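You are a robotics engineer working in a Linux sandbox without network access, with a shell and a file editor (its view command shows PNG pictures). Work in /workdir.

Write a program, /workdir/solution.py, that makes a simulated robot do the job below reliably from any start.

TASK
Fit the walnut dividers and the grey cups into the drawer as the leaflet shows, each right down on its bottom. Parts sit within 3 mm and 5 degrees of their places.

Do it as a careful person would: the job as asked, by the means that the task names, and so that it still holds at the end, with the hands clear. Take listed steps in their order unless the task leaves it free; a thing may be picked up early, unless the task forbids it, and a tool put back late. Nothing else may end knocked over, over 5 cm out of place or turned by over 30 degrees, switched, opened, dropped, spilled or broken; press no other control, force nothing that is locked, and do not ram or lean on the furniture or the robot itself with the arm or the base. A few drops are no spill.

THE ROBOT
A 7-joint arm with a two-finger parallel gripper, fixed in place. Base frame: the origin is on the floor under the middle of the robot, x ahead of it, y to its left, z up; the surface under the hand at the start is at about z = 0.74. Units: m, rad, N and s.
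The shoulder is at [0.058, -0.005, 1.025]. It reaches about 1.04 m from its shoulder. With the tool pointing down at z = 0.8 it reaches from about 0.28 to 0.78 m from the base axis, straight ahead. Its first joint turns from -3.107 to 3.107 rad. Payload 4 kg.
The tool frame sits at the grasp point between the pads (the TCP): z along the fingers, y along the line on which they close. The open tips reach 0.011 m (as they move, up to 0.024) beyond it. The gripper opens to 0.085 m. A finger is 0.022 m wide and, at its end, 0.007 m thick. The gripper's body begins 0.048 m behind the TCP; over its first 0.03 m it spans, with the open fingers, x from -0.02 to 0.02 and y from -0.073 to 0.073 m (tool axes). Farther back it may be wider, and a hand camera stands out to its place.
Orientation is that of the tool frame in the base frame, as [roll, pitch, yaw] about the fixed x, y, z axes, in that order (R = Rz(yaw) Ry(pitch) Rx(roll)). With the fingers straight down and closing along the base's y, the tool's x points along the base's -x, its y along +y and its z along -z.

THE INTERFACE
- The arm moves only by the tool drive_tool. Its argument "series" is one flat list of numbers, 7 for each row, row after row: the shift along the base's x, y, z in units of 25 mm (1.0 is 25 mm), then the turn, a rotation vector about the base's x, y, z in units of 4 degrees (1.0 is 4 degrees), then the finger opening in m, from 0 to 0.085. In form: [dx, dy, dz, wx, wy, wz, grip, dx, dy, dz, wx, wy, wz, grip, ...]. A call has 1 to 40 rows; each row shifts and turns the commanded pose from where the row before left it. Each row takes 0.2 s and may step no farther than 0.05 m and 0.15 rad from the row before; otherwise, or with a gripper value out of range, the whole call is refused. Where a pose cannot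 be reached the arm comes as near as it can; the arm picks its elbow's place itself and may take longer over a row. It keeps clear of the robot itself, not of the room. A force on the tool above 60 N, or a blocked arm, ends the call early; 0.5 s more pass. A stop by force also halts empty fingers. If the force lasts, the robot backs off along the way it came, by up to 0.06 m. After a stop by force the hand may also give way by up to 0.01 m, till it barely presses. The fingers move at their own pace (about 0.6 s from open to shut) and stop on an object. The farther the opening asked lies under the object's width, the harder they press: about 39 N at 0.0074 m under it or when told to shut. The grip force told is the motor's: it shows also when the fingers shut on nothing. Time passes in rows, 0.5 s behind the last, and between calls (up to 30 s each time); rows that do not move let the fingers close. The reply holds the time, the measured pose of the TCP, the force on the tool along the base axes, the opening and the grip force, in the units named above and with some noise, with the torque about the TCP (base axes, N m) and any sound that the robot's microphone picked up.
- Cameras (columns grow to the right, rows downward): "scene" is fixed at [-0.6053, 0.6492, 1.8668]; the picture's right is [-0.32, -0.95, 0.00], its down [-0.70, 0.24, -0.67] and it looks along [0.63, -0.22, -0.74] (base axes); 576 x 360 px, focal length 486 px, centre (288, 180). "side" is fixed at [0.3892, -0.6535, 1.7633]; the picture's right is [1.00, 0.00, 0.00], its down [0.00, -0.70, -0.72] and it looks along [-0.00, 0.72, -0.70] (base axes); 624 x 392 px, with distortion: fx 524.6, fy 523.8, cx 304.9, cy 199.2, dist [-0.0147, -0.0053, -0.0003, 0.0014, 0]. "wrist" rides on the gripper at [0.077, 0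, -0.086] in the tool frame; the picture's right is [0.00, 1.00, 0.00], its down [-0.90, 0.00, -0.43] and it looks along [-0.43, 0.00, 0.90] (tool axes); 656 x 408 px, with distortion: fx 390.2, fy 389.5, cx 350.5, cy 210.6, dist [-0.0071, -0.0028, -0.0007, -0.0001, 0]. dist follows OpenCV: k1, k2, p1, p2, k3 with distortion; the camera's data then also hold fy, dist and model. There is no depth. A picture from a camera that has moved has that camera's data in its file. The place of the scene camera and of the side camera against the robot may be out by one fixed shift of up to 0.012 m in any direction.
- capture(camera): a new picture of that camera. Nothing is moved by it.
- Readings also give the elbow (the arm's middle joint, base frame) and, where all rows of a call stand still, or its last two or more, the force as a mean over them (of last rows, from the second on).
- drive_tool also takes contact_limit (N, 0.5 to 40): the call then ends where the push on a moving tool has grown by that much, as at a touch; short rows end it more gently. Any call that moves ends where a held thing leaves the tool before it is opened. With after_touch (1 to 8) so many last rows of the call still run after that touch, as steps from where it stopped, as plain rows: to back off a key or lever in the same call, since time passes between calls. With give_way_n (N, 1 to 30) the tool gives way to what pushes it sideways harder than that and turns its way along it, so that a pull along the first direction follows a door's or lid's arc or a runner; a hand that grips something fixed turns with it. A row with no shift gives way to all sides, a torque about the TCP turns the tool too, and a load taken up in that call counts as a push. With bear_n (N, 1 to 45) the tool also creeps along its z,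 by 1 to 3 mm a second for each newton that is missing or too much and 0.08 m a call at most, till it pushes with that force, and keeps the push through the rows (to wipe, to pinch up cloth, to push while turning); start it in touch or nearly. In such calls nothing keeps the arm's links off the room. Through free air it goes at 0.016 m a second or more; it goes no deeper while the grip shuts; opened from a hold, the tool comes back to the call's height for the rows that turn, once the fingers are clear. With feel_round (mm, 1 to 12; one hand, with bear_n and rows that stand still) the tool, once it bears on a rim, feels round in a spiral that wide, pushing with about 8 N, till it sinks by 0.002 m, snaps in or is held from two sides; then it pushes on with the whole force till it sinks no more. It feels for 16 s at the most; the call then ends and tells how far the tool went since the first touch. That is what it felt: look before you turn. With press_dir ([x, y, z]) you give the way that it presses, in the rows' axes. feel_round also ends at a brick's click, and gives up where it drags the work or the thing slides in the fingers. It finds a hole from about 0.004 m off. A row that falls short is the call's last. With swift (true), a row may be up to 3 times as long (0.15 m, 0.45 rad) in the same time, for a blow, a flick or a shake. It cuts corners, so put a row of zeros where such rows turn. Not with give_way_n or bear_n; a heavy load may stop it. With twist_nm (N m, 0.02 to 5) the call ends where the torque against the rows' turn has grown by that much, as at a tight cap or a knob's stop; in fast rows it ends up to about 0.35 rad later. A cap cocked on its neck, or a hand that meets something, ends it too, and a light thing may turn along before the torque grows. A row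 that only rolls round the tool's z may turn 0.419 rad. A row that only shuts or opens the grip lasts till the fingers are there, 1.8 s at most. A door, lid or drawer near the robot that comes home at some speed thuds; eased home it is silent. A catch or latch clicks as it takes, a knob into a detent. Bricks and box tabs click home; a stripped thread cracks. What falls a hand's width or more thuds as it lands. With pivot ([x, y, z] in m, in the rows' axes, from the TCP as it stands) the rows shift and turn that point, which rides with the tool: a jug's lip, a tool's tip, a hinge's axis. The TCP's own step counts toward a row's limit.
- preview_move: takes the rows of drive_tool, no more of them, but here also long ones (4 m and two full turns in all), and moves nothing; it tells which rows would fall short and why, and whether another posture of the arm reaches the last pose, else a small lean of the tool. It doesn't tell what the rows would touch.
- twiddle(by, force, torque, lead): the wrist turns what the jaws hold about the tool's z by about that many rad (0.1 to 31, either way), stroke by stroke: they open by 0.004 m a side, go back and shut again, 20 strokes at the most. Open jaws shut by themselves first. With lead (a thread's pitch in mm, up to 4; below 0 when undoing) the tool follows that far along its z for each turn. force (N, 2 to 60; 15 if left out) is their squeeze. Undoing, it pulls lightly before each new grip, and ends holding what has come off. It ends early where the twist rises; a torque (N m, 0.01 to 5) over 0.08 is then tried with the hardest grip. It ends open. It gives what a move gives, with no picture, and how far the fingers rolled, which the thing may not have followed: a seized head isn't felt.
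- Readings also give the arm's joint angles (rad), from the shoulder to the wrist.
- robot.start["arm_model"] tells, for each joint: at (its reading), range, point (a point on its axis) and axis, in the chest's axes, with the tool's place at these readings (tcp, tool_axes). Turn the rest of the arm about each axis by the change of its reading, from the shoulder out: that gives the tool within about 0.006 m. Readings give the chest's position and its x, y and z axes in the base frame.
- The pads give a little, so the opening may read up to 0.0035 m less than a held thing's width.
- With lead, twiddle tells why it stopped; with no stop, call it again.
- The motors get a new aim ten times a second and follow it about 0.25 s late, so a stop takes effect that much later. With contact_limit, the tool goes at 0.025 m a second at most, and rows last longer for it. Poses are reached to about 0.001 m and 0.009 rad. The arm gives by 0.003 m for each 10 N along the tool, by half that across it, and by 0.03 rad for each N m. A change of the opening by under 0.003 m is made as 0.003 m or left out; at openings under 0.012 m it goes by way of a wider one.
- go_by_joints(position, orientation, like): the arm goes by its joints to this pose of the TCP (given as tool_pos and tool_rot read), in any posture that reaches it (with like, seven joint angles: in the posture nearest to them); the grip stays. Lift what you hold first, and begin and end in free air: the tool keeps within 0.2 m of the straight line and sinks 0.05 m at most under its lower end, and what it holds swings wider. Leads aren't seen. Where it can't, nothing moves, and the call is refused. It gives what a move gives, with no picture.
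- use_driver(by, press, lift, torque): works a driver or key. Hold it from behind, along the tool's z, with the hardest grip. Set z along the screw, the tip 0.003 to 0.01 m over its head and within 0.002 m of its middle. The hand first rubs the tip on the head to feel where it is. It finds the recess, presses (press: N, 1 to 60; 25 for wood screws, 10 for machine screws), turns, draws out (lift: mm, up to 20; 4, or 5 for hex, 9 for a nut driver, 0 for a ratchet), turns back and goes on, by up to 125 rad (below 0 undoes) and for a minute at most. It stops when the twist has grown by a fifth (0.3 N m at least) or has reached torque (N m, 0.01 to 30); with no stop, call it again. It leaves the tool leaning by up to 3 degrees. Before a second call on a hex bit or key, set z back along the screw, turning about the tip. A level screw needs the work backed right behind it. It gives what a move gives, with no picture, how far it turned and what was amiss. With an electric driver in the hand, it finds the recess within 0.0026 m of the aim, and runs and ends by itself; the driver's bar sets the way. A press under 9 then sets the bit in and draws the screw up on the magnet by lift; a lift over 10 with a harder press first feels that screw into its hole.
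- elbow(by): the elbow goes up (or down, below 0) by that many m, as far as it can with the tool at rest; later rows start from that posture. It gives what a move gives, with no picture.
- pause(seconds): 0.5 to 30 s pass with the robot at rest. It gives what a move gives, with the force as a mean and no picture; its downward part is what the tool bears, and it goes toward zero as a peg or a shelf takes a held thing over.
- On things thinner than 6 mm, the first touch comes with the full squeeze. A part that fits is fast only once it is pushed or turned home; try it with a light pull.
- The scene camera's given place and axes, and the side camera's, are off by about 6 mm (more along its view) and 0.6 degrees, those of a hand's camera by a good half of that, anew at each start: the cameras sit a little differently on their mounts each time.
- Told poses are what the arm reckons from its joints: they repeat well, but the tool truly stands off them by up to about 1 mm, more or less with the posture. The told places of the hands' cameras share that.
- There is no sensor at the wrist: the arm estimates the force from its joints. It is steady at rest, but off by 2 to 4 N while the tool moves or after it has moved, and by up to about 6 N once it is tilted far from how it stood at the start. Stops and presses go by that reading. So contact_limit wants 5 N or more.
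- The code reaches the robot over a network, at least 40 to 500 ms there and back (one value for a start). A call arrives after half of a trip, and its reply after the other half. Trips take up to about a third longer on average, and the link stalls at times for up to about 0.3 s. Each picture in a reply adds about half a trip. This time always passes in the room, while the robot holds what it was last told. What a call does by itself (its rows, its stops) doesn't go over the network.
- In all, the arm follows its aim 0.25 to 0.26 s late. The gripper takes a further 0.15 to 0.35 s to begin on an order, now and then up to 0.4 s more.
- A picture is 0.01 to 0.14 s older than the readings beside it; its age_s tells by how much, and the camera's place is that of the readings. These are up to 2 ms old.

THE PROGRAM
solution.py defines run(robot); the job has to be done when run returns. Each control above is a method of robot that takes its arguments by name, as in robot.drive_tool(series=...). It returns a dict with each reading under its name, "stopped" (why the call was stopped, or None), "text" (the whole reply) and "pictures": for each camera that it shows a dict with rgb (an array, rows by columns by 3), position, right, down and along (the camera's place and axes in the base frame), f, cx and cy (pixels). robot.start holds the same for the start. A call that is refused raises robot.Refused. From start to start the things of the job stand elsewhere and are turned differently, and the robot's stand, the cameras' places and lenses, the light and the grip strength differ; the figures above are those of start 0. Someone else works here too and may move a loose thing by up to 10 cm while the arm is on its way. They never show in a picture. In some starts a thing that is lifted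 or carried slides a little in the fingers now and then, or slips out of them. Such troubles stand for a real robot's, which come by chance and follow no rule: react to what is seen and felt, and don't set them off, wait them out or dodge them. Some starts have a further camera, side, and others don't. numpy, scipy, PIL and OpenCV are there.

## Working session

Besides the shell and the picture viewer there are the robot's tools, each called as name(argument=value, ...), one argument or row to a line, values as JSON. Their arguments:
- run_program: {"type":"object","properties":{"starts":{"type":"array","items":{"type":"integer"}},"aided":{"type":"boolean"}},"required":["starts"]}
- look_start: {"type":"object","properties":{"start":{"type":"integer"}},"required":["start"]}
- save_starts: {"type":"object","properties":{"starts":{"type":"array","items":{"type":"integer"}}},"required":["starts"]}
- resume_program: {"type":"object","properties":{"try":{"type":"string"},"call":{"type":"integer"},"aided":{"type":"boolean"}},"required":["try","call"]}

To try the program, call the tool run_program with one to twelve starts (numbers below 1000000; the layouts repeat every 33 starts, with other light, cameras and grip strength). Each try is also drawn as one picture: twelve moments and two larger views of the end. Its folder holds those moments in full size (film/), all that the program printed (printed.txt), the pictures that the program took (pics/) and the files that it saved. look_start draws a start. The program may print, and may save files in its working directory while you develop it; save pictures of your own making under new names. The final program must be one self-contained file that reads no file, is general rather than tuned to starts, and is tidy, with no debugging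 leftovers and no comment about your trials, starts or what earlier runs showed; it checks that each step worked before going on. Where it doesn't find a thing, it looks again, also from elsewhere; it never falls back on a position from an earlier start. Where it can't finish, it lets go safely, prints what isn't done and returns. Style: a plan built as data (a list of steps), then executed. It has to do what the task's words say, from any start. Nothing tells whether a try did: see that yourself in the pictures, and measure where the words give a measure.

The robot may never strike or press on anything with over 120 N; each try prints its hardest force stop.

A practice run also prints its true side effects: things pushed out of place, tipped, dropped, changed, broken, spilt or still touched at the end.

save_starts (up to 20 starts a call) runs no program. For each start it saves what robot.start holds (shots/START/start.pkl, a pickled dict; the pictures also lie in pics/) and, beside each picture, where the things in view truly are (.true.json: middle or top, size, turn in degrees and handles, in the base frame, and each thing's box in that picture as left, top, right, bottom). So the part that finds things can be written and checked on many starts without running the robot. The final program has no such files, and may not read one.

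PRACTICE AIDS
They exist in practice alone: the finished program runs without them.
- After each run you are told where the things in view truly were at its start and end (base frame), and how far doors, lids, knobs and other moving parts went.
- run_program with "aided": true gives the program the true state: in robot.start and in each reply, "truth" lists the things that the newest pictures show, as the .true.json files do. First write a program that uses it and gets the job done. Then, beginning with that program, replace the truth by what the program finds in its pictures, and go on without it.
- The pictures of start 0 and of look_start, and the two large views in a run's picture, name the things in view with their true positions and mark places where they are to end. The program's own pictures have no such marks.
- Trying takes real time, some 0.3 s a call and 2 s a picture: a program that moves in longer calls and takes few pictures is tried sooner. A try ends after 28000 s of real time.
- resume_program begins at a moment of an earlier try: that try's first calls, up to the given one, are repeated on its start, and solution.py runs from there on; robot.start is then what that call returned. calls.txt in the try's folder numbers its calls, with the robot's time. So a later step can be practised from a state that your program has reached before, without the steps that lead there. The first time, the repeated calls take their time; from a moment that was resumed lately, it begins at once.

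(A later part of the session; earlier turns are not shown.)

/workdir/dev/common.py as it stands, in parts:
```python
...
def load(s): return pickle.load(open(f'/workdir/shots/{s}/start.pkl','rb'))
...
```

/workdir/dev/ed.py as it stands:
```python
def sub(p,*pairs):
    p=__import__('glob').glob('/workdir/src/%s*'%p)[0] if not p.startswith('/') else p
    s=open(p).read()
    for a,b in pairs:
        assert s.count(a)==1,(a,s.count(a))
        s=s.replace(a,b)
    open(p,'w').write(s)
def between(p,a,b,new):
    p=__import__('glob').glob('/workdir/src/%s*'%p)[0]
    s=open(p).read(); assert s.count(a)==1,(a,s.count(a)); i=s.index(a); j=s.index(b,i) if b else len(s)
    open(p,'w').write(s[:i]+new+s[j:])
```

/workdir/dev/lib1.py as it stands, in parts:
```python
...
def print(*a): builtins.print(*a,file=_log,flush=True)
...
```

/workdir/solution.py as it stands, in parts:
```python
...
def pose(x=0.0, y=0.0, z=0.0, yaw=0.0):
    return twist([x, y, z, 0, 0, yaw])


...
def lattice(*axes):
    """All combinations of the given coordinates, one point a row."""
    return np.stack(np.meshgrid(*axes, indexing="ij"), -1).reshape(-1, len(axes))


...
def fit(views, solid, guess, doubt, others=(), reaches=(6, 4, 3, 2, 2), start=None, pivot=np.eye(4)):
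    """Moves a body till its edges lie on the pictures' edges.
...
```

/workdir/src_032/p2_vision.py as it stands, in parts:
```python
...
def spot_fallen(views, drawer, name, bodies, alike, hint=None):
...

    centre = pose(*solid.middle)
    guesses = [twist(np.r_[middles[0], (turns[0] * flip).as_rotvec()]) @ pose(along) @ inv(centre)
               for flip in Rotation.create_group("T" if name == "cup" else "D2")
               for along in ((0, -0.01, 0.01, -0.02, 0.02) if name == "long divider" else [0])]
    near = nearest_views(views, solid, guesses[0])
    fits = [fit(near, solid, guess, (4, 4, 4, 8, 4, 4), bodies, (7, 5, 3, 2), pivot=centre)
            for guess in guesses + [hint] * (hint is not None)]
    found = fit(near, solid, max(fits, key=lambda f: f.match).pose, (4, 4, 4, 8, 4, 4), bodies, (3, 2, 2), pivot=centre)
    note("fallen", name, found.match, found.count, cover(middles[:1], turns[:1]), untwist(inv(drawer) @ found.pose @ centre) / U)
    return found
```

View /workdir/runs/039_start213/film.png

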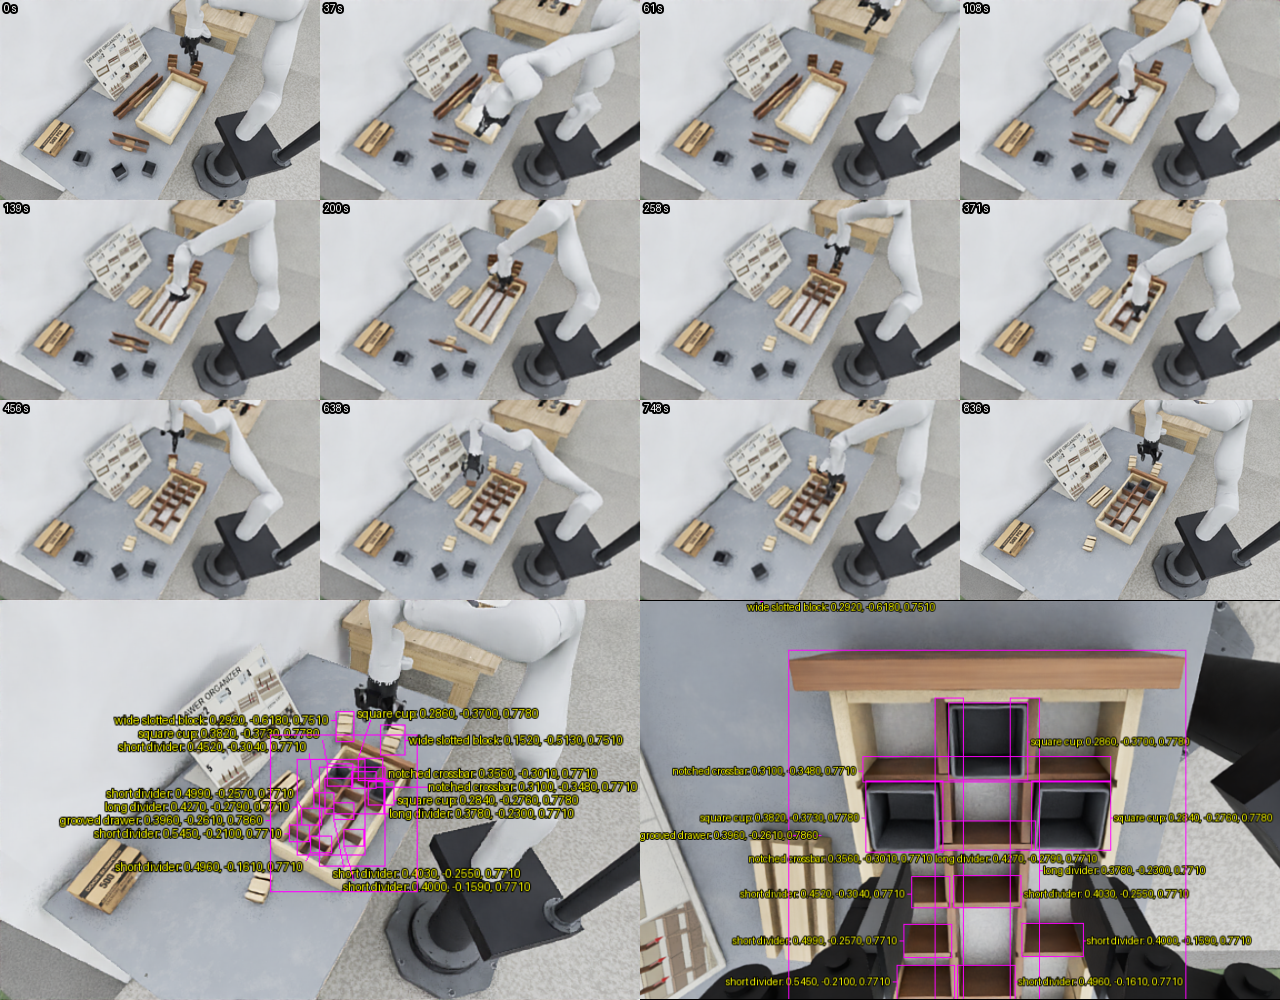

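```bash
cd /workdir/dev; cp -r ../src ../src_039; python3 strip.py /workdir/solution.py; grep -n -i -E 'note\(|mark\(|truth|open\(|pickle|debug|trial|TODO|print\(|imwrite|\bstart [0-9]' /workdir/solution.py; python3 -m pyflakes /workdir/solution.py 2>&1 | head; sed -n '/^class Insertion/,/^# ---.*the job/p' /workdir/solution.py; tail -25 /workdir/solution.py
```

```text
used once: []
lines 1679 longest 120 over 125: 0
448:    trials = [fit(views, solid, guess, doubt, others, (7, 5, 3), guess @ pose(x, y), pivot)
450:    return fit(views, solid, guess, doubt, others, (3, 2, 2), max(trials, key=lambda f: f.match).pose, pivot)
1676:        print(f"Stopped: {trouble}.")
1679:        print(f"Not done: the {step.kind} of panel {step.panel}, at x {step.x} mm, y {step.y} mm in the drawer.")
python3.13: No module named pyflakes
class Insertion:
    """Lowers the part in hand into its place, ledge by ledge."""

    def __init__(self, job, step):
        self.job, self.arm, self.load = job, job.arm, job.load
        self.seat, self.ledges = inv(job.drawer) @ job.load.grasp.goal, ledges(step)
        self.margin = 4 * MM + self.load.half * DEG         # above a ledge, the part is clear of it
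        self.depth = 3 * MM + self.load.half * 3 * DEG      # below it, an end that is held up shows
        self.inward = -np.sign(step.y) * self.seat[1, :2] * (step.kind == "short divider")
        self.shift = np.zeros(2)
        self.steer_by_load()

    def steer_by_load(self):
        self.unslid = self.load.held @ pose(z=self.load.slid)

    def at(self, height, aside=(0, 0), yaw=0):
        """The tool's pose that has the part's bottom at this height over the table."""
        part = pose(*(self.shift + aside), height - FLOOR + self.load.slid, yaw)
        return self.job.drawer @ self.seat @ part @ inv(self.unslid)

    def offset(self):
        return untwist(inv(self.job.drawer @ self.seat) @ self.arm.tool @ self.load.held)

    def ends(self):
        bottom = [(-self.load.half, 0, 0), (self.load.half, 0, 0)]
        return carry(inv(self.job.drawer) @ self.arm.tool @ self.load.held, bottom)[:, 2]

    def height(self):
        return self.ends().mean()

    def see_drawer(self, view):
        found = fit([view], self.job.filled, self.job.drawer, (2, 2, 0.5, 0.05, 0.05, 0.3),
                    [(self.load.solid, view.tool @ self.load.seen)], pivot=pose(*self.seat[:2, 3], WALL))
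        if found.match > 0.55:
            self.job.drawer = found.pose
        return found.match > 0.55

    def approach(self):
        for _ in range(3):
            self.arm.travel(self.at(FRONT + self.margin + 2 * MM), CARRY)
            view = self.arm.look()
            self.arm.mount = pose(y=-self.load.check(view)) @ self.arm.mount
            view.camera = view.tool @ self.arm.mount
            if self.see_drawer(view):
                return
            self.job.find_drawer()
        raise Trouble("the drawer is not where it was")

    def line_up(self, height):
        """Over the place. The wrist ignores small turns, so it is brought to its heading by larger ones."""
        self.steer_by_load()
        self.arm.glide(self.arm.rows_to(self.at(height), 0.015))
        self.arm.anchor()
        for kick in (1.2, -1.5, 1.8, -2.1, 2.4, -2.7):
            if abs(self.offset()[5]) * self.load.half < 0.4 * MM:
                break
            self.arm.glide([self.at(height, yaw=kick * DEG), self.at(height)])

    def push(self, ledge, below):
        """Down past a ledge. Once one end is in, a long part swings a little so that the other finds its groove."""
        start = min(ledge + self.margin, self.height())
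        rows = self.arm.rows_to(self.at(start), 5 * MM)
        rows += [self.at(height) for height in np.arange(start, below - 3 * MM, -1.5 * MM)[1:]]
        for n, height in enumerate(np.arange(below - 4 * MM, below - self.depth, -MM)):
            rows.append(self.at(height, yaw=(1, 0, -1, 0)[n % 4] * DEG * (self.load.half > 0.05)))
        free = self.arm.drive(rows + [self.at(below - self.depth)], contact_limit=GENTLE)
        if not free and ledge != self.ledges[0]:
            pressed = self.height() - 3 * MM
            self.arm.drive([self.at(pressed, 1.5 * MM * np.array(aside)) for aside in RUB])
            if self.height() < pressed + MM:
                self.arm.line(self.at(below - self.depth), 1.5 * MM, contact_limit=GENTLE)

    def clear(self, ledge):
        """Gets both ends past a ledge. A picture may make too much of a slide, so a slid part goes deeper."""
        first, held_up = ledge == self.ledges[0], 0
        base = 0.6 * MM * self.inward if first else self.shift
        for away, across in OFFSETS:
            self.shift = base + np.array([-held_up * away, across]) * MM
            if first:
                self.line_up(ledge + self.margin)
            below = ledge - min(self.load.slid, 4 * MM)
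            self.push(ledge, below)
            view = self.arm.look()
            self.load.follow(view, [(self.job.filled, self.job.drawer)])
            self.see_drawer(view)
            if self.ends().max() < below - self.depth / 2 - 0.5 * MM:
                self.shift = self.shift - 0.6 * MM * self.inward * first
                return
            slope = np.diff(self.ends())[0]
            held_up = np.sign(slope) * (abs(slope) > self.depth / 2)
            swivel = abs(untwist(inv(self.unslid) @ self.load.held)[4])
            if first:
                self.arm.line(raised(self.arm.aim, ledge + self.margin - self.ends().min()), 6 * MM)
            elif swivel > 4 * DEG:
                break
            else:
                self.arm.line(raised(self.arm.aim, 4 * MM))
        raise Trouble(f"the {self.load.kind} does not go in")

    def sink(self):
        """Down till the part meets the floor, or as far as the fingers may go."""
        lowest = FLOOR - self.load.slid + (self.load.grasp.spare or -3 * MM)
        rows = self.arm.rows_to(self.at(min(FLOOR + 16 * MM, self.height())), 4 * MM)
        rows += [self.at(height) for height in np.arange(lowest, min(FLOOR + 16 * MM, self.height()), 1.5 * MM)[::-1]]
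        self.arm.drive(rows, contact_limit=GENTLE)

    def run(self):
        self.approach()
        for ledge in self.ledges:
            self.clear(ledge)
        self.sink()


# ----------------------------------------------------------------------------------- the job
        raise Trouble("a block is not back in its place")

    def withdraw(self):
        """Stands what is still in hand back in its place, and lifts the hand clear."""
        with suppress(Trouble, self.robot.Refused):
            if self.holds():
                self.put_back()
        with suppress(Trouble, self.robot.Refused):
            self.let_go()
            self.arm.travel(raised(self.arm.aim, max(0, 1.0 - self.arm.aim[2, 3])))


def run(robot):
    job = Job(robot)
    try:
        job.calibrate()
        job.survey()
        for step in PLAN:
            job.fit_part(step)
        job.tidy()
    except (Trouble, robot.Refused) as trouble:
        print(f"Stopped: {trouble}.")
    job.withdraw()
    for step in PLAN[len(job.done):]:
        print(f"Not done: the {step.kind} of panel {step.panel}, at x {step.x} mm, y {step.y} mm in the drawer.")
```

```bash
cd /workdir/dev; ls ../shots | tr '\n' ' '; ls ../shots/3 ../shots/3/pics; python3 - <<'EOF'
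import json,glob,pickle,numpy as np,re
for d in sorted(glob.glob('/workdir/runs/03[89]_*')):
    n=int(d.split('start')[-1]); L=n%33
    true={}
    for f in glob.glob('/workdir/shots/%d/**/*.true.json'%L,recursive=True):
        j=json.load(open(f)); j=j if isinstance(j,list) else j.get('things',j)
        for t in j:
            c=t.get('centre') or t.get('middle')
            true[tuple(np.round(c,3))]=t['name']
    try: m=pickle.load(open(d+'/marks.pkl','rb'))[0][1]
    except Exception as e: print(d,e); continue
    P=np.array(list(true)); out=[]
    for k,T in m['parts']:
        out.append(np.linalg.norm(P[:,:2]-T[:2,3],axis=1).min()*1000)
    print(n,L,len(true),np.round(out).astype(int))
EOF
```

```text
0 1 10 11 12 13 14 15 16 17 18 19 2 20 21 22 23 24 25 26 27 28 29 3 30 31 32 4 5 56 6 7 8 89 9 ../shots/3:
pics
start.pkl

../shots/3/pics:
000_scene.json
000_scene.png
000_scene.true.json
000_side.json
000_side.png
000_side.true.json
000_wrist.json
000_wrist.png
000_wrist.true.json
156 24 16 [2 2 2 0 1 0 1 1 1 0 1 2 1]
157 25 15 [2 2 3 1 1 0 1 0 0 1 0 0 0]
158 26 16 [2 4 3 1 2 1 3 2 1 1 1 1 1]
159 27 16 [1 3 1 2 2 1 1 1 0 1 1 1 1]
160 28 15 [2 1 1 1 2 1 1 2 0 1 0 1 0]
161 29 16 [1 2 1 1 0 0 1 1 0 1 1 1 0]
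162 30 16 [3 0 1 0 0 1 0 0 1 0 1 0 0]
163 31 16 [1 1 0 1 1 1 0 1 1 1 1 1 2]
164 32 16 [3 0 2 1 1 2 1 1 1 1 1 1 1]
165 0 16 [2 2 1 1 1 0 1 1 1 0 1 0 0]
166 1 15 [1 4 1 1 1 1 1 2 1 0 1 1 1]
167 2 16 [0 2 1 1 1 0 1 0 1 1 0 0 1]
201 3 15 [1 1 1 1 0 1 0 1 0 1 2 3 2]
204 6 15 [0 0 0 0 1 0 0 0 1 0 2 0 1]
207 9 15 [0 0 1 1 0 0 1 1 0 1 0 1 2]
210 12 16 [1 2 1 1 1 2 1 1 1 1 2 1 1]
213 15 16 [1 1 2 2 0 1 1 0 1 1 3 2 2]
216 18 15 [1 2 1 0 0 1 1 0 1 1 2 4 3]
219 21 16 [0 1 1 1 1 1 0 1 1 1 1 3 1]
222 24 16 [0 1 1 1 0 1 1 1 0 0 2 2 1]
225 27 16 [1 1 1 2 1 1 1 1 1 1 1 1 2]
228 30 16 [1 1 2 2 1 1 1 1 1 1 1 2 2]
229 31 16 [1 1 1 0 0 1 0 1 1 0 2 1 1]
230 32 16 [1 1 1 0 1 0 0 0 0 0 2 3 1]
```

```bash
cd /workdir/dev; python3 - <<'EOF'
from ed import *
sub('p2',('''    trials = [fit(views, solid, guess, doubt, others, (7, 5, 3), guess @ pose(x, y), pivot)
              for x, y in lattice((0, -span, span), (0, -span, span))]
''','''    fits = [fit(views, solid, guess, doubt, others, (7, 5, 3), guess @ pose(x, y), pivot)
            for x, y in lattice((0, -span, span), (0, -span, span))]
'''),('max(trials, key=lambda f: f.match)','max(fits, key=lambda f: f.match)'))
EOF
python3 strip.py /workdir/solution.py; python3 -m py_compile /workdir/solution.py && md5sum /workdir/solution.py; grep -n '#' /workdir/solution.py | grep -v -- '-----' | cut -c1-150; df -h /workdir | tail -1
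```

```text
used once: []
lines 1679 longest 120 over 125: 0
e7447a3e99a74a40352375147891a744  /workdir/solution.py
26:Step = namedtuple("Step", "panel kind x y turn")    # place in the drawer: mm, mm, degrees
193:FLOOR, WALL, FRONT = 8.5 * MM, 68 * MM, 92 * MM       # heights on the drawer
194:PLATE = 44 * MM                                     # height of a divider
195:BOARD = Solid([(206.7, 225.4, -123.1, 123.1, 0, 91.9)])    # the walnut front
202:# turns: the turns about z, in degrees, that leave the part looking the same
203:# foot: its height over the table while it waits; bites: how deep the fingers may take it, in mm
204:# match: the share of its edges that a picture has to show
231:BLOCKS = {                                          # in which the dividers wait
248:WRIST = (0, 0, -0.3095)                              # in the tool frame
249:FINGERS_DOWN = rolled(np.pi)                         # the camera is on the side of +x
350:        if grey.mean() > 0.05:                      # whatever the cast, wood is yellower than the table
433:            # Each point is off by its own noise, and each edge as a whole by its bevel and blur.
671:            if name == "cup":                       # only its upright sides are darker than the table
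698:    if name == "cup":                               # where the mouth is in doubt, not the same face is tried each time
706:CARRY = 0.91                # a height of the TCP at which a held part clears the drawer
890:# grip: the tool's pose in the part's frame; goal: the part's next pose; spare: how far over the goal it is let go
1083:        if tools and way @ face < 0.75:             # the fingers cannot pull a steep face toward themselves
1112:        self.held = self.seen = held        # in the tool frame: as reckoned, and as the last picture had it
1171:GENTLE = 7                  # N
1172:# Where to try next if a part does not go in: mm away from the end that was held up, and mm across.
1193:        self.margin = 4 * MM + self.load.half * DEG         # above a ledge, the part is clear of it
1194:        self.depth = 3 * MM + self.load.half * 3 * DEG      # below it, an end that is held up shows
1302:STRAIGHT_DOWN = 17 * DEG    # the tool's tilt at which the camera looks straight down
1306:# Where along its half length a part is pressed till it is right down, and with how many N.
1314:        self.parts, self.blocks = [], []                # what stands on the table
1315:        self.first_blocks = []                          # where the blocks stood before one was shoved aside
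1316:        self.tried = []                                 # the tool's poses in this step's tries at righting a part
1318:        self.surveys, self.fresh = 0, False             # fresh: whether the table was surveyed in this step
1496:        # The fingers square the part and bring it to their middle; the rest of their error stays.
/dev/vda        252G  9.5G   72G  12% /
```

run_program(
  starts=[334,335,337,338,340,341,343,344,346,347,349,350],
)

```text
start 334: the program ran to its end; ended at 629 s after 308 calls; force stops 0; side effects: none; picture: runs/040_start334/film.png
truly, at the start (base frame, m): long divider middle [0.601, 0.073, 0.77], turned -95.0 degrees; long divider middle [0.641, 0.07, 0.77], turned -95.0 degrees; notched crossbar middle [0.475, 0.348, 0.77], turned -96.0 degrees; notched crossbar middle [0.47, 0.307, 0.77], turned -96.0 degrees; short divider middle [0.381, -0.248, 0.77], turned -98.0 degrees; short divider middle [0.374, -0.293, 0.77], turned -98.0 degrees; short divider middle [0.368, -0.337, 0.77], turned -98.0 degrees; short divider middle [0.534, -0.247, 0.77], turned -125.0 degrees; short divider middle [0.508, -0.283, 0.77], turned -125.0 degrees; short divider middle [0.481, -0.32, 0.77], turned -125.0 degrees; square cup middle [0.29, 0.34, 0.769], turned 12.0 degrees; square cup middle [0.475, 0.419, 0.769], turned 97.0 degrees; square cup middle [0.683, 0.335, 0.769], turned 71.0 degrees; narrow slotted block middle [0.473, 0.327, 0.751], turned -96.0 degrees; grooved drawer middle [0.415, 0.045, 0.786], turned -90.0 degrees
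truly, at the end (base frame, m): long divider middle [0.45, 0.055, 0.771], turned -90.0 degrees; long divider middle [0.38, 0.055, 0.771], turned -90.0 degrees; notched crossbar middle [0.415, -0.011, 0.771], turned -90.0 degrees; notched crossbar middle [0.415, -0.077, 0.771], turned -90.0 degrees; short divider middle [0.415, 0.055, 0.771], turned -90.0 degrees; short divider middle [0.415, 0.187, 0.771], turned -90.0 degrees; short divider middle [0.484, 0.186, 0.771], turned -90.0 degrees; short divider middle [0.485, 0.121, 0.771], turned -90.0 degrees; short divider middle [0.484, 0.055, 0.771], turned -90.0 degrees; short divider middle [0.346, 0.121, 0.771], turned -90.0 degrees; square cup middle [0.346, -0.044, 0.778], turned 0.0 degrees; square cup middle [0.485, -0.045, 0.778], turned 90.0 degrees; square cup middle [0.416, -0.109, 0.778], turned -89.0 degrees; grooved drawer middle [0.415, 0.045, 0.786], turned -90.0 degrees; wide slotted block middle [0.374, -0.292, 0.751], turned -98.0 degrees; wide slotted block middle [0.507, -0.285, 0.751], turned -125.0 degrees

start 335: the program ran to its end; ended at 633 s after 327 calls; force stops 0; side effects: none; picture: runs/040_start335/film.png
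truly, at the start (base frame, m): long divider middle [0.431, -0.472, 0.77], turned -139.0 degrees; long divider middle [0.458, -0.502, 0.77], turned -139.0 degrees; notched crossbar middle [0.626, -0.115, 0.77], turned -144.0 degrees; notched crossbar middle [0.592, -0.14, 0.77], turned -144.0 degrees; short divider middle [0.089, -0.406, 0.77], turned -108.0 degrees; short divider middle [0.075, -0.449, 0.77], turned -108.0 degrees; short divider middle [0.061, -0.492, 0.77], turned -108.0 degrees; short divider middle [0.206, -0.606, 0.77], turned -136.0 degrees; short divider middle [0.173, -0.637, 0.77], turned -136.0 degrees; short divider middle [0.141, -0.669, 0.77], turned -136.0 degrees; square cup middle [0.497, 0.014, 0.769], turned -31.0 degrees; square cup middle [0.618, 0.034, 0.769], turned -172.0 degrees; square cup middle [0.774, -0.149, 0.769], turned -163.0 degrees; grooved drawer middle [0.361, -0.297, 0.786], turned -135.0 degrees; wide slotted block middle [0.075, -0.449, 0.751], turned -108.0 degrees; long slotted block middle [0.444, -0.487, 0.751], turned -49.0 degrees
truly, at the end (base frame, m): long divider middle [0.392, -0.314, 0.771], turned -135.0 degrees; long divider middle [0.343, -0.266, 0.771], turned -135.0 degrees; notched crossbar middle [0.321, -0.337, 0.771], turned -135.0 degrees; notched crossbar middle [0.275, -0.384, 0.771], turned -135.0 degrees; short divider middle [0.368, -0.29, 0.771], turned -135.0 degrees; short divider middle [0.462, -0.197, 0.771], turned -135.0 degrees; short divider middle [0.365, -0.195, 0.771], turned -135.0 degrees; short divider middle [0.417, -0.339, 0.771], turned -135.0 degrees; short divider middle [0.464, -0.292, 0.771], turned -135.0 degrees; short divider middle [0.51, -0.246,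 0.771], turned -135.0 degrees; square cup middle [0.25, -0.311, 0.778], turned -45.0 degrees; square cup middle [0.347, -0.41, 0.778], turned 135.0 degrees; square cup middle [0.251, -0.406, 0.778], turned 45.0 degrees; grooved drawer middle [0.361, -0.297, 0.786], turned -135.0 degrees; wide slotted block middle [0.075, -0.448, 0.751], turned -108.0 degrees; long slotted block middle [0.444, -0.486, 0.751], turned -49.0 degrees

start 337: the program ran to its end; ended at 695 s after 373 calls; force stops 0; side effects: none; picture: runs/040_start337/film.png
truly, at the start (base frame, m): long divider middle [0.641, -0.159, 0.77], turned -91.0 degrees; long divider middle [0.681, -0.16, 0.77], turned -91.0 degrees; notched crossbar middle [0.564, 0.181, 0.77], turned -105.0 degrees; notched crossbar middle [0.553, 0.141, 0.77], turned -105.0 degrees; short divider middle [0.376, -0.423, 0.77], turned -76.0 degrees; short divider middle [0.387, -0.466, 0.77], turned -76.0 degrees; short divider middle [0.398, -0.51, 0.77], turned -76.0 degrees; short divider middle [0.661, -0.461, 0.77], turned -116.0 degrees; short divider middle [0.642, -0.501, 0.77], turned -116.0 degrees; short divider middle [0.623, -0.542, 0.77], turned -116.0 degrees; square cup middle [0.372, 0.19, 0.769], turned 117.0 degrees; square cup middle [0.45, 0.29, 0.769], turned 104.0 degrees; square cup middle [0.685, 0.299, 0.769], turned 89.0 degrees; narrow slotted block middle [0.559, 0.161, 0.751], turned -105.0 degrees
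truly, at the end (base frame, m): long divider middle [0.5, -0.145, 0.771], turned -90.0 degrees; long divider middle [0.431, -0.145, 0.771], turned -90.0 degrees; notched crossbar middle [0.465, -0.211, 0.771], turned -90.0 degrees; notched crossbar middle [0.465, -0.277, 0.771], turned -90.0 degrees; short divider middle [0.396, -0.079, 0.771], turned -90.0 degrees; short divider middle [0.465, -0.145, 0.771], turned -90.0 degrees; short divider middle [0.465, -0.013, 0.771], turned -90.0 degrees; short divider middle [0.534, -0.146, 0.771], turned -90.0 degrees; short divider middle [0.534, -0.079, 0.771], turned -90.0 degrees; short divider middle [0.534, -0.013, 0.771], turned -90.0 degrees; square cup middle [0.398, -0.245, 0.778], turned 90.0 degrees; square cup middle [0.535, -0.243, 0.778], turned 91.0 degrees; square cup middle [0.465, -0.311, 0.778], turned 0.0 degrees; grooved drawer middle [0.465, -0.155, 0.786], turned -90.0 degrees; wide slotted block middle [0.386, -0.465, 0.751], turned -75.0 degrees; long slotted block middle [0.659, -0.16, 0.751], turned -1.0 degrees

start 338: the program ran to its end; ended at 721 s after 369 calls; force stops 0; side effects: none; picture: runs/040_start338/film.png
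truly, at the start (base frame, m): long divider middle [0.636, -0.163, 0.77], turned -94.0 degrees; long divider middle [0.675, -0.165, 0.77], turned -94.0 degrees; notched crossbar middle [0.585, 0.171, 0.77], turned -63.0 degrees; notched crossbar middle [0.605, 0.134, 0.77], turned -63.0 degrees; short divider middle [0.472, -0.424, 0.77], turned -94.0 degrees; short divider middle [0.469, -0.468, 0.77], turned -94.0 degrees; short divider middle [0.466, -0.513, 0.77], turned -94.0 degrees; short divider middle [0.628, -0.42, 0.77], turned -113.0 degrees; short divider middle [0.61, -0.461, 0.77], turned -113.0 degrees; short divider middle [0.592, -0.502, 0.77], turned -113.0 degrees; square cup middle [0.397, 0.259, 0.769], turned -31.0 degrees; square cup middle [0.501, 0.316, 0.769], turned 84.0 degrees; square cup middle [0.622, 0.383, 0.769], turned 0.0 degrees; grooved drawer middle [0.465, -0.155, 0.786], turned -90.0 degrees; narrow slotted block middle [0.595, 0.153, 0.751], turned -63.0 degrees; long slotted block middle [0.655, -0.164, 0.751], turned -4.0 degrees
truly, at the end (base frame, m): long divider middle [0.5, -0.145, 0.771], turned -90.0 degrees; long divider middle [0.43, -0.145, 0.771], turned -90.0 degrees; notched crossbar middle [0.465, -0.277, 0.771], turned -90.0 degrees; notched crossbar middle [0.465, -0.211, 0.771], turned -90.0 degrees; short divider middle [0.465, -0.146, 0.771], turned -90.0 degrees; short divider middle [0.465, -0.013, 0.771], turned -90.0 degrees; short divider middle [0.534, -0.079, 0.771], turned -90.0 degrees; short divider middle [0.396, -0.079, 0.771], turned -90.0 degrees; short divider middle [0.534, -0.145, 0.771], turned -90.0 degrees; short divider middle [0.534, -0.013, 0.771], turned -90.0 degrees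; square cup middle [0.397, -0.245, 0.778], turned -91.0 degrees; square cup middle [0.534, -0.244, 0.778], turned 91.0 degrees; square cup middle [0.465, -0.31, 0.778], turned -90.0 degrees; grooved drawer middle [0.465, -0.155, 0.786], turned -90.0 degrees; wide slotted block middle [0.469, -0.469, 0.751], turned -94.0 degrees; wide slotted block middle [0.61, -0.461, 0.751], turned -113.0 degrees

start 340: the program ran to its end; ended at 780 s after 335 calls; force stops 0; side effects: none; picture: runs/040_start340/film.png
truly, at the start (base frame, m): long divider middle [0.706, -0.015, 0.77], turned -102.0 degrees; long divider middle [0.745, -0.023, 0.77], turned -102.0 degrees; notched crossbar middle [0.629, 0.379, 0.77], turned -73.0 degrees; notched crossbar middle [0.641, 0.338, 0.77], turned -73.0 degrees; short divider middle [0.491, -0.245, 0.77], turned -102.0 degrees; short divider middle [0.481, -0.289, 0.77], turned -102.0 degrees; short divider middle [0.472, -0.333, 0.77], turned -102.0 degrees; short divider middle [0.609, -0.249, 0.77], turned -99.0 degrees; short divider middle [0.602, -0.294, 0.77], turned -99.0 degrees; short divider middle [0.595, -0.338, 0.77], turned -99.0 degrees; square cup middle [0.441, 0.479, 0.769], turned -3.0 degrees; square cup middle [0.525, 0.592, 0.769], turned 164.0 degrees; square cup middle [0.713, 0.571, 0.769], turned 169.0 degrees; grooved drawer middle [0.515, 0.045, 0.786], turned -90.0 degrees; narrow slotted block middle [0.635, 0.358, 0.751], turned -73.0 degrees
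truly, at the end (base frame, m): long divider middle [0.55, 0.055, 0.771], turned -90.0 degrees; long divider middle [0.481, 0.055, 0.771], turned -90.0 degrees; notched crossbar middle [0.515, -0.011, 0.771], turned -90.0 degrees; notched crossbar middle [0.515, -0.077, 0.771], turned -90.0 degrees; short divider middle [0.515, 0.055, 0.771], turned -90.0 degrees; short divider middle [0.515, 0.187, 0.771], turned -90.0 degrees; short divider middle [0.446, 0.121, 0.771], turned -90.0 degrees; short divider middle [0.585, 0.055, 0.771], turned -90.0 degrees; short divider middle [0.584, 0.121, 0.771], turned -90.0 degrees; short divider middle [0.585, 0.187, 0.771], turned -90.0 degrees; square cup middle [0.447, -0.043, 0.778], turned -91.0 degrees; square cup middle [0.584, -0.044, 0.778], turned 92.0 degrees; square cup middle [0.515, -0.109, 0.778], turned 0.0 degrees; grooved drawer middle [0.515, 0.045, 0.786], turned -90.0 degrees; wide slotted block middle [0.481, -0.289, 0.751], turned -102.0 degrees; wide slotted block middle [0.602, -0.292, 0.751], turned -98.0 degrees

start 341: the program ran to its end; ended at 653 s after 345 calls; force stops 0; side effects: none; picture: runs/040_start341/film.png
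truly, at the start (base frame, m): long divider middle [0.637, 0.126, 0.77], turned -81.0 degrees; long divider middle [0.677, 0.133, 0.77], turned -81.0 degrees; notched crossbar middle [0.56, 0.453, 0.77], turned -81.0 degrees; notched crossbar middle [0.566, 0.412, 0.77], turned -81.0 degrees; short divider middle [0.347, -0.129, 0.77], turned -93.0 degrees; short divider middle [0.345, -0.174, 0.77], turned -93.0 degrees; short divider middle [0.342, -0.219, 0.77], turned -93.0 degrees; short divider middle [0.586, -0.137, 0.77], turned -60.0 degrees; short divider middle [0.608, -0.176, 0.77], turned -60.0 degrees; short divider middle [0.63, -0.215, 0.77], turned -60.0 degrees; square cup middle [0.366, 0.564, 0.769], turned -64.0 degrees; square cup middle [0.499, 0.548, 0.769], turned -87.0 degrees; square cup middle [0.518, 0.668, 0.769], turned -158.0 degrees; grooved drawer middle [0.465, 0.145, 0.786], turned -90.0 degrees; narrow slotted block middle [0.563, 0.433, 0.751], turned -81.0 degrees; long slotted block middle [0.657, 0.129, 0.751], turned 9.0 degrees
truly, at the end (base frame, m): long divider middle [0.499, 0.155, 0.771], turned -90.0 degrees; long divider middle [0.43, 0.155, 0.771], turned -90.0 degrees; notched crossbar middle [0.465, 0.089, 0.771], turned -90.0 degrees; notched crossbar middle [0.465, 0.023, 0.771], turned -90.0 degrees; short divider middle [0.465, 0.155, 0.771], turned -90.0 degrees; short divider middle [0.465, 0.287, 0.771], turned -90.0 degrees; short divider middle [0.396, 0.221, 0.771], turned -90.0 degrees; short divider middle [0.534, 0.155, 0.771], turned -90.0 degrees; short divider middle [0.534, 0.221, 0.771], turned -90.0 degrees; short divider middle [0.535, 0.287, 0.771], turned -90.0 degrees; square cup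 middle [0.396, 0.055, 0.778], turned -90.0 degrees; square cup middle [0.533, 0.055, 0.778], turned -180.0 degrees; square cup middle [0.465, -0.01, 0.778], turned 89.0 degrees; grooved drawer middle [0.465, 0.145, 0.786], turned -90.0 degrees; wide slotted block middle [0.345, -0.174, 0.751], turned -93.0 degrees; wide slotted block middle [0.607, -0.176, 0.751], turned -60.0 degrees

start 343: the program ran to its end; ended at 601 s after 311 calls; force stops 0; side effects: none; picture: runs/040_start343/film.png
truly, at the start (base frame, m): long divider middle [0.371, 0.515, 0.77], turned -45.0 degrees; long divider middle [0.399, 0.544, 0.77], turned -45.0 degrees; notched crossbar middle [0.066, 0.635, 0.77], turned -61.0 degrees; notched crossbar middle [0.086, 0.599, 0.77], turned -61.0 degrees; short divider middle [0.459, 0.121, 0.77], turned -8.0 degrees; short divider middle [0.503, 0.114, 0.77], turned -8.0 degrees; short divider middle [0.548, 0.108, 0.77], turned -8.0 degrees; short divider middle [0.588, 0.363, 0.77], turned -44.0 degrees; short divider middle [0.621, 0.332, 0.77], turned -44.0 degrees; short divider middle [0.653, 0.3, 0.77], turned -44.0 degrees; square cup middle [-0.043, 0.522, 0.769], turned 134.0 degrees; square cup middle [-0.116, 0.663, 0.769], turned -166.0 degrees; square cup middle [-0.003, 0.688, 0.769], turned 96.0 degrees; grooved drawer middle [0.261, 0.396, 0.786], turned -45.0 degrees; long slotted block middle [0.385, 0.529, 0.751], turned 45.0 degrees; wide slotted block middle [0.621, 0.332, 0.751], turned -44.0 degrees
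truly, at the end (base frame, m): long divider middle [0.279, 0.428, 0.771], turned -45.0 degrees; long divider middle [0.23, 0.379, 0.771], turned -45.0 degrees; notched crossbar middle [0.301, 0.357, 0.771], turned -45.0 degrees; notched crossbar middle [0.348, 0.31, 0.771], turned -45.0 degrees; short divider middle [0.254, 0.403, 0.771], turned -45.0 degrees; short divider middle [0.161, 0.497, 0.771], turned -45.0 degrees; short divider middle [0.303, 0.452, 0.771], turned -45.0 degrees; short divider middle [0.159, 0.401, 0.771], turned -45.0 degrees; short divider middle [0.256, 0.499, 0.771], turned -45.0 degrees; short divider middle [0.21, 0.546, 0.771], turned -45.0 degrees; square cup middle [0.275, 0.285, 0.778], turned 44.0 degrees; square cup middle [0.372, 0.383, 0.778], turned 135.0 degrees; square cup middle [0.37, 0.287, 0.778], turned -47.0 degrees; grooved drawer middle [0.261, 0.396, 0.786], turned -45.0 degrees; wide slotted block middle [0.503, 0.114, 0.751], turned -8.0 degrees; long slotted block middle [0.385, 0.529, 0.751], turned 45.0 degrees

start 344: the program ran to its end; ended at 799 s after 401 calls; force stops 0; side effects: none; picture: runs/040_start344/film.png
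truly, at the start (base frame, m): long divider middle [0.468, 0.451, 0.77], turned -39.0 degrees; long divider middle [0.493, 0.482, 0.77], turned -39.0 degrees; notched crossbar middle [0.107, 0.609, 0.77], turned -45.0 degrees; notched crossbar middle [0.136, 0.579, 0.77], turned -45.0 degrees; short divider middle [0.492, 0.138, 0.77], turned -72.0 degrees; short divider middle [0.506, 0.095, 0.77], turned -72.0 degrees; short divider middle [0.521, 0.052, 0.77], turned -72.0 degrees; short divider middle [0.577, 0.235, 0.77], turned -51.0 degrees; short divider middle [0.605, 0.2, 0.77], turned -51.0 degrees; short divider middle [0.633, 0.165, 0.77], turned -51.0 degrees; square cup middle [0.005, 0.626, 0.769], turned 142.0 degrees; square cup middle [-0.111, 0.63, 0.769], turned -121.0 degrees; square cup middle [0.143, 0.772, 0.769], turned -177.0 degrees; grooved drawer middle [0.296, 0.361, 0.786], turned -45.0 degrees; long slotted block middle [0.48, 0.466, 0.751], turned 51.0 degrees; wide slotted block middle [0.605, 0.2, 0.751], turned -51.0 degrees
truly, at the end (base frame, m): long divider middle [0.314, 0.392, 0.771], turned -45.0 degrees; long divider middle [0.265, 0.344, 0.771], turned -45.0 degrees; notched crossbar middle [0.336, 0.321, 0.771], turned -45.0 degrees; notched crossbar middle [0.383, 0.275, 0.771], turned -45.0 degrees; short divider middle [0.29, 0.368, 0.771], turned -45.0 degrees; short divider middle [0.196, 0.461, 0.771], turned -45.0 degrees; short divider middle [0.194, 0.366, 0.771], turned -45.0 degrees; short divider middle [0.339, 0.417, 0.771], turned -45.0 degrees; short divider middle [0.292, 0.464, 0.771], turned -45.0 degrees; short divider middle [0.245, 0.51, 0.771], turned -45.0 degrees; square cup middle [0.311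, 0.25, 0.778], turned 135.0 degrees; square cup middle [0.408, 0.347, 0.778], turned 135.0 degrees; square cup middle [0.407, 0.251, 0.778], turned 46.0 degrees; grooved drawer middle [0.296, 0.361, 0.786], turned -45.0 degrees; wide slotted block middle [0.506, 0.095, 0.751], turned -72.0 degrees; wide slotted block middle [0.605, 0.2, 0.751], turned -51.0 degrees

start 346: the program ran to its end; ended at 631 s after 340 calls; force stops 0; side effects: none; picture: runs/040_start346/film.png
truly, at the start (base frame, m): long divider middle [0.464, 0.538, 0.77], turned -52.0 degrees; long divider middle [0.495, 0.562, 0.77], turned -52.0 degrees; notched crossbar middle [0.152, 0.69, 0.77], turned -38.0 degrees; notched crossbar middle [0.185, 0.664, 0.77], turned -38.0 degrees; short divider middle [0.513, 0.183, 0.77], turned -47.0 degrees; short divider middle [0.544, 0.15, 0.77], turned -47.0 degrees; short divider middle [0.574, 0.117, 0.77], turned -47.0 degrees; short divider middle [0.658, 0.271, 0.77], turned -67.0 degrees; short divider middle [0.676, 0.23, 0.77], turned -67.0 degrees; short divider middle [0.693, 0.188, 0.77], turned -67.0 degrees; square cup middle [-0.011, 0.813, 0.769], turned 36.0 degrees; square cup middle [0.086, 0.725, 0.769], turned -46.0 degrees; square cup middle [0.256, 0.851, 0.769], turned -172.0 degrees; wide slotted block middle [0.544, 0.15, 0.751], turned -47.0 degrees; wide slotted block middle [0.676, 0.23, 0.751], turned -67.0 degrees
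truly, at the end (base frame, m): long divider middle [0.349, 0.428, 0.771], turned -45.0 degrees; long divider middle [0.3, 0.379, 0.771], turned -45.0 degrees; notched crossbar middle [0.372, 0.356, 0.771], turned -45.0 degrees; notched crossbar middle [0.418, 0.31, 0.771], turned -45.0 degrees; short divider middle [0.325, 0.403, 0.771], turned -45.0 degrees; short divider middle [0.232, 0.497, 0.771], turned -45.0 degrees; short divider middle [0.229, 0.401, 0.771], turned -45.0 degrees; short divider middle [0.373, 0.452, 0.771], turned -45.0 degrees; short divider middle [0.327, 0.499, 0.771], turned -45.0 degrees; short divider middle [0.281, 0.546, 0.771], turned -45.0 degrees; square cup middle [0.445, 0.382, 0.778], turned -44.0 degrees; square cup middle [0.346, 0.284, 0.778], turned -45.0 degrees; square cup middle [0.442, 0.288, 0.778], turned 45.0 degrees; grooved drawer middle [0.332, 0.396, 0.786], turned -45.0 degrees; wide slotted block middle [0.543, 0.15, 0.751], turned -47.0 degrees; wide slotted block middle [0.676, 0.229, 0.751], turned -68.0 degrees

start 347: the program ran to its end; ended at 734 s after 355 calls; force stops 0; side effects: none; picture: runs/040_start347/film.png
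truly, at the start (base frame, m): long divider middle [0.482, 0.499, 0.77], turned -55.0 degrees; long divider middle [0.515, 0.522, 0.77], turned -55.0 degrees; notched crossbar middle [0.139, 0.685, 0.77], turned -39.0 degrees; notched crossbar middle [0.172, 0.659, 0.77], turned -39.0 degrees; short divider middle [0.505, 0.166, 0.77], turned -43.0 degrees; short divider middle [0.538, 0.135, 0.77], turned -43.0 degrees; short divider middle [0.571, 0.105, 0.77], turned -43.0 degrees; short divider middle [0.59, 0.209, 0.77], turned -23.0 degrees; short divider middle [0.632, 0.192, 0.77], turned -23.0 degrees; short divider middle [0.673, 0.174, 0.77], turned -23.0 degrees; square cup middle [0.015, 0.59, 0.769], turned -34.0 degrees; square cup middle [0.029, 0.78, 0.769], turned 164.0 degrees; square cup middle [0.224, 0.832, 0.769], turned -50.0 degrees; grooved drawer middle [0.332, 0.396, 0.786], turned -45.0 degrees; narrow slotted block middle [0.156, 0.672, 0.751], turned -39.0 degrees; long slotted block middle [0.498, 0.511, 0.751], turned 35.0 degrees
truly, at the end (base frame, m): long divider middle [0.35, 0.427, 0.771], turned -45.0 degrees; long divider middle [0.301, 0.378, 0.771], turned -45.0 degrees; notched crossbar middle [0.372, 0.356, 0.771], turned -45.0 degrees; notched crossbar middle [0.418, 0.309, 0.771], turned -45.0 degrees; short divider middle [0.325, 0.403, 0.771], turned -45.0 degrees; short divider middle [0.232, 0.496, 0.771], turned -45.0 degrees; short divider middle [0.229, 0.401, 0.771], turned -45.0 degrees; short divider middle [0.374, 0.452, 0.771], turned -45.0 degrees; short divider middle [0.327, 0.498, 0.771], turned -45.0 degrees; short divider middle [0.281, 0.546, 0.771], turned -45.0 degrees; square cup middle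 [0.346, 0.284, 0.778], turned -45.0 degrees; square cup middle [0.446, 0.382, 0.778], turned 136.0 degrees; square cup middle [0.442, 0.286, 0.778], turned -135.0 degrees; grooved drawer middle [0.332, 0.396, 0.786], turned -45.0 degrees; wide slotted block middle [0.537, 0.136, 0.751], turned -43.0 degrees; wide slotted block middle [0.631, 0.192, 0.751], turned -22.0 degrees

start 349: the program ran to its end; ended at 880 s after 404 calls; force stops 0; side effects: none; picture: runs/040_start349/film.png
truly, at the start (base frame, m): long divider middle [0.761, 0.018, 0.77], turned -81.0 degrees; long divider middle [0.801, 0.024, 0.77], turned -81.0 degrees; notched crossbar middle [0.586, 0.406, 0.77], turned -96.0 degrees; notched crossbar middle [0.581, 0.364, 0.77], turned -96.0 degrees; short divider middle [0.54, -0.176, 0.77], turned -88.0 degrees; short divider middle [0.542, -0.221, 0.77], turned -88.0 degrees; short divider middle [0.544, -0.266, 0.77], turned -88.0 degrees; short divider middle [0.657, -0.208, 0.77], turned -100.0 degrees; short divider middle [0.649, -0.252, 0.77], turned -100.0 degrees; short divider middle [0.641, -0.297, 0.77], turned -100.0 degrees; square cup middle [0.48, 0.57, 0.769], turned 148.0 degrees; square cup middle [0.591, 0.514, 0.769], turned 51.0 degrees; square cup middle [0.769, 0.491, 0.769], turned 46.0 degrees; narrow slotted block middle [0.583, 0.385, 0.751], turned -96.0 degrees
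truly, at the end (base frame, m): long divider middle [0.599, 0.105, 0.771], turned -90.0 degrees; long divider middle [0.531, 0.105, 0.771], turned -90.0 degrees; notched crossbar middle [0.565, 0.039, 0.771], turned -90.0 degrees; notched crossbar middle [0.565, -0.027, 0.771], turned -90.0 degrees; short divider middle [0.565, 0.104, 0.771], turned -90.0 degrees; short divider middle [0.565, 0.237, 0.771], turned -90.0 degrees; short divider middle [0.495, 0.171, 0.771], turned -90.0 degrees; short divider middle [0.634, 0.105, 0.771], turned -90.0 degrees; short divider middle [0.634, 0.171, 0.771], turned -90.0 degrees; short divider middle [0.634, 0.237, 0.771], turned -90.0 degrees; square cup middle [0.496, 0.005, 0.778], turned 92.0 degrees; square cup middle [0.633, 0.005, 0.778], turned 0.0 degrees; square cup middle [0.564, -0.059, 0.778], turned -180.0 degrees; grooved drawer middle [0.565, 0.095, 0.786], turned -90.0 degrees; wide slotted block middle [0.542, -0.221, 0.751], turned -88.0 degrees; wide slotted block middle [0.649, -0.254, 0.751], turned -101.0 degrees

start 350: the program ran to its end; ended at 800 s after 362 calls; force stops 0; side effects: none; picture: runs/040_start350/film.png
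truly, at the start (base frame, m): long divider middle [0.588, 0.012, 0.77], turned -93.0 degrees; long divider middle [0.628, 0.01, 0.77], turned -93.0 degrees; notched crossbar middle [0.482, 0.445, 0.77], turned -88.0 degrees; notched crossbar middle [0.483, 0.403, 0.77], turned -88.0 degrees; short divider middle [0.305, -0.187, 0.77], turned -104.0 degrees; short divider middle [0.294, -0.231, 0.77], turned -104.0 degrees; short divider middle [0.283, -0.274, 0.77], turned -104.0 degrees; short divider middle [0.417, -0.246, 0.77], turned -107.0 degrees; short divider middle [0.404, -0.289, 0.77], turned -107.0 degrees; short divider middle [0.39, -0.332, 0.77], turned -107.0 degrees; square cup middle [0.323, 0.518, 0.769], turned -20.0 degrees; square cup middle [0.482, 0.545, 0.769], turned 134.0 degrees; square cup middle [0.609, 0.502, 0.769], turned 7.0 degrees; narrow slotted block middle [0.483, 0.424, 0.751], turned -88.0 degrees; grooved drawer middle [0.415, 0.095, 0.786], turned -90.0 degrees
truly, at the end (base frame, m): long divider middle [0.45, 0.105, 0.771], turned -90.0 degrees; long divider middle [0.381, 0.105, 0.771], turned -90.0 degrees; notched crossbar middle [0.415, 0.039, 0.771], turned -90.0 degrees; notched crossbar middle [0.415, -0.027, 0.771], turned -90.0 degrees; short divider middle [0.415, 0.105, 0.771], turned -90.0 degrees; short divider middle [0.415, 0.237, 0.771], turned -90.0 degrees; short divider middle [0.346, 0.171, 0.771], turned -89.0 degrees; short divider middle [0.485, 0.105, 0.771], turned -90.0 degrees; short divider middle [0.484, 0.237, 0.771], turned 90.0 degrees; short divider middle [0.484, 0.171, 0.771], turned -90.0 degrees; square cup middle [0.347, 0.007, 0.778], turned -90.0 degrees; square cup middle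 [0.484, 0.004, 0.778], turned 90.0 degrees; square cup middle [0.415, -0.061, 0.778], turned -90.0 degrees; grooved drawer middle [0.415, 0.095, 0.786], turned -90.0 degrees; long slotted block middle [0.61, 0.011, 0.751], turned -3.0 degrees; wide slotted block middle [0.294, -0.23, 0.751], turned -103.0 degrees
```

```bash
cd /workdir/dev; cat > fin.py <<'EOF'
import numpy as np
E={
334:((.415,.045,-90),".45 .055 .38 .055 .415 -.011 .415 -.077 .415 .055 .415 .187 .484 .186 .485 .121 .484 .055 .346 .121 .346 -.044 .485 -.045 .416 -.109"),
335:((.361,-.297,-135),".392 -.314 .343 -.266 .321 -.337 .275 -.384 .368 -.29 .462 -.197 .365 -.195 .417 -.339 .464 -.292 .51 -.246 .25 -.311 .347 -.41 .251 -.406"),
337:((.465,-.155,-90),".5 -.145 .431 -.145 .465 -.211 .465 -.277 .396 -.079 .465 -.145 .465 -.013 .534 -.146 .534 -.079 .534 -.013 .398 -.245 .535 -.243 .465 -.311"),
338:((.465,-.155,-90),".5 -.145 .43 -.145 .465 -.277 .465 -.211 .465 -.146 .465 -.013 .534 -.079 .396 -.079 .534 -.145 .534 -.013 .397 -.245 .534 -.244 .465 -.31"),
340:((.515,.045,-90),".55 .055 .481 .055 .515 -.011 .515 -.077 .515 .055 .515 .187 .446 .121 .585 .055 .584 .121 .585 .187 .447 -.043 .584 -.044 .515 -.109"),
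341:((.465,.145,-90),".499 .155 .43 .155 .465 .089 .465 .023 .465 .155 .465 .287 .396 .221 .534 .155 .534 .221 .535 .287 .396 .055 .533 .055 .465 -.01"),
343:((.261,.396,-45),".279 .428 .23 .379 .301 .357 .348 .31 .254 .403 .161 .497 .303 .452 .159 .401 .256 .499 .21 .546 .275 .285 .372 .383 .37 .287"),
344:((.296,.361,-45),".314 .392 .265 .344 .336 .321 .383 .275 .29 .368 .196 .461 .194 .366 .339 .417 .292 .464 .245 .51 .311 .25 .408 .347 .407 .251"),
346:((.332,.396,-45),".349 .428 .3 .379 .372 .356 .418 .31 .325 .403 .232 .497 .229 .401 .373 .452 .327 .499 .281 .546 .445 .382 .346 .284 .442 .288"),
347:((.332,.396,-45),".35 .427 .301 .378 .372 .356 .418 .309 .325 .403 .232 .496 .229 .401 .374 .452 .327 .498 .281 .546 .346 .284 .446 .382 .442 .286"),
349:((.565,.095,-90),".599 .105 .531 .105 .565 .039 .565 -.027 .565 .104 .565 .237 .495 .171 .634 .105 .634 .171 .634 .237 .496 .005 .633 .005 .564 -.059"),
350:((.415,.095,-90),".45 .105 .381 .105 .415 .039 .415 -.027 .415 .105 .415 .237 .346 .171 .485 .105 .484 .237 .484 .171 .347 .007 .484 .004 .415 -.061"),
}
P=[np.array(p,float) for p in ([(0,34.5),(0,-34.5)],[(132,0),(66,0)],[(0,0),(-132,0),(-66,-69),(0,69),(-66,69),(-132,69)],[(99,-69),(99,69),(165,0)])]
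for n,((x,y,a),s) in E.items():
    a=np.radians(a);R=np.array([[np.cos(a),-np.sin(a)],[np.sin(a),np.cos(a)]])
    q=(np.array(s.split(),float).reshape(-1,2)-(x,y))@R*1000+(9.35,0); out=[]
    for g,p in zip(np.split(q,[2,4,10]),P):
        d=np.linalg.norm(g[:,None]-p,axis=2); assert sorted(d.argmin(1))==list(range(len(p))); out.append(d.min(1).max())
    print(n,np.round(out,1))
EOF
python3 fin.py; for d in ../runs/040_*; do echo "$(basename $d) pics $(ls $d/pics/*.png | wc -l) printed: $(cat $d/printed.txt | wc -c)"; done; ls ../runs/040_start349/pics | head -8; cat ../runs/040_start349/pics/$(ls ../runs/040_start349/pics | grep json | sed -n 30p); head -3 ../runs/040_start349/calls.txt
```

```text
334 [0.8 0.7 1.2 1.9]
335 [0.8 0.8 1.1 1.3]
337 [0.8 0.7 0.7 2. ]
338 [0.8 0.7 0.7 1.1]
340 [0.8 0.7 1.2 1.9]
341 [0.8 0.7 1.2 1.1]
343 [1.  1.1 1.3 2. ]
344 [0.8 0.8 1.1 1.2]
346 [1.3 1.  1.3 2.1]
347 [0.2 0.8 1.3 1.9]
349 [0.8 0.7 1.2 1.9]
350 [0.8 0.7 1.2 1.9]
040_start334 pics 70 printed: 0
040_start335 pics 81 printed: 0
040_start337 pics 87 printed: 0
040_start338 pics 87 printed: 0
040_start340 pics 81 printed: 0
040_start341 pics 82 printed: 0
040_start343 pics 70 printed: 0
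040_start344 pics 98 printed: 0
040_start346 pics 81 printed: 0
040_start347 pics 84 printed: 0
040_start349 pics 94 printed: 0
040_start350 pics 88 printed: 0
000_scene.json
000_scene.png
000_side.json
000_side.png
000_wrist.json
000_wrist.png
001_scene.json
001_scene.png
{"position": [0.6431, -0.0271, 0.9273], "right": [0.0059, -1.0, -0.0016], "down": [-0.9005, -0.006, 0.4347], "along": [-0.4347, -0.0011, -0.9005], "f": 390.2, "cx": 350.5, "cy": 210.6, "fy": 389.5, "dist": [-0.0071, -0.0028, -0.0007, -0.0001, 0], "model": "radial", "age_s": 0.103}1 0.2 s capture
2 7.3 s drive_tool
3 7.7 s capture
```

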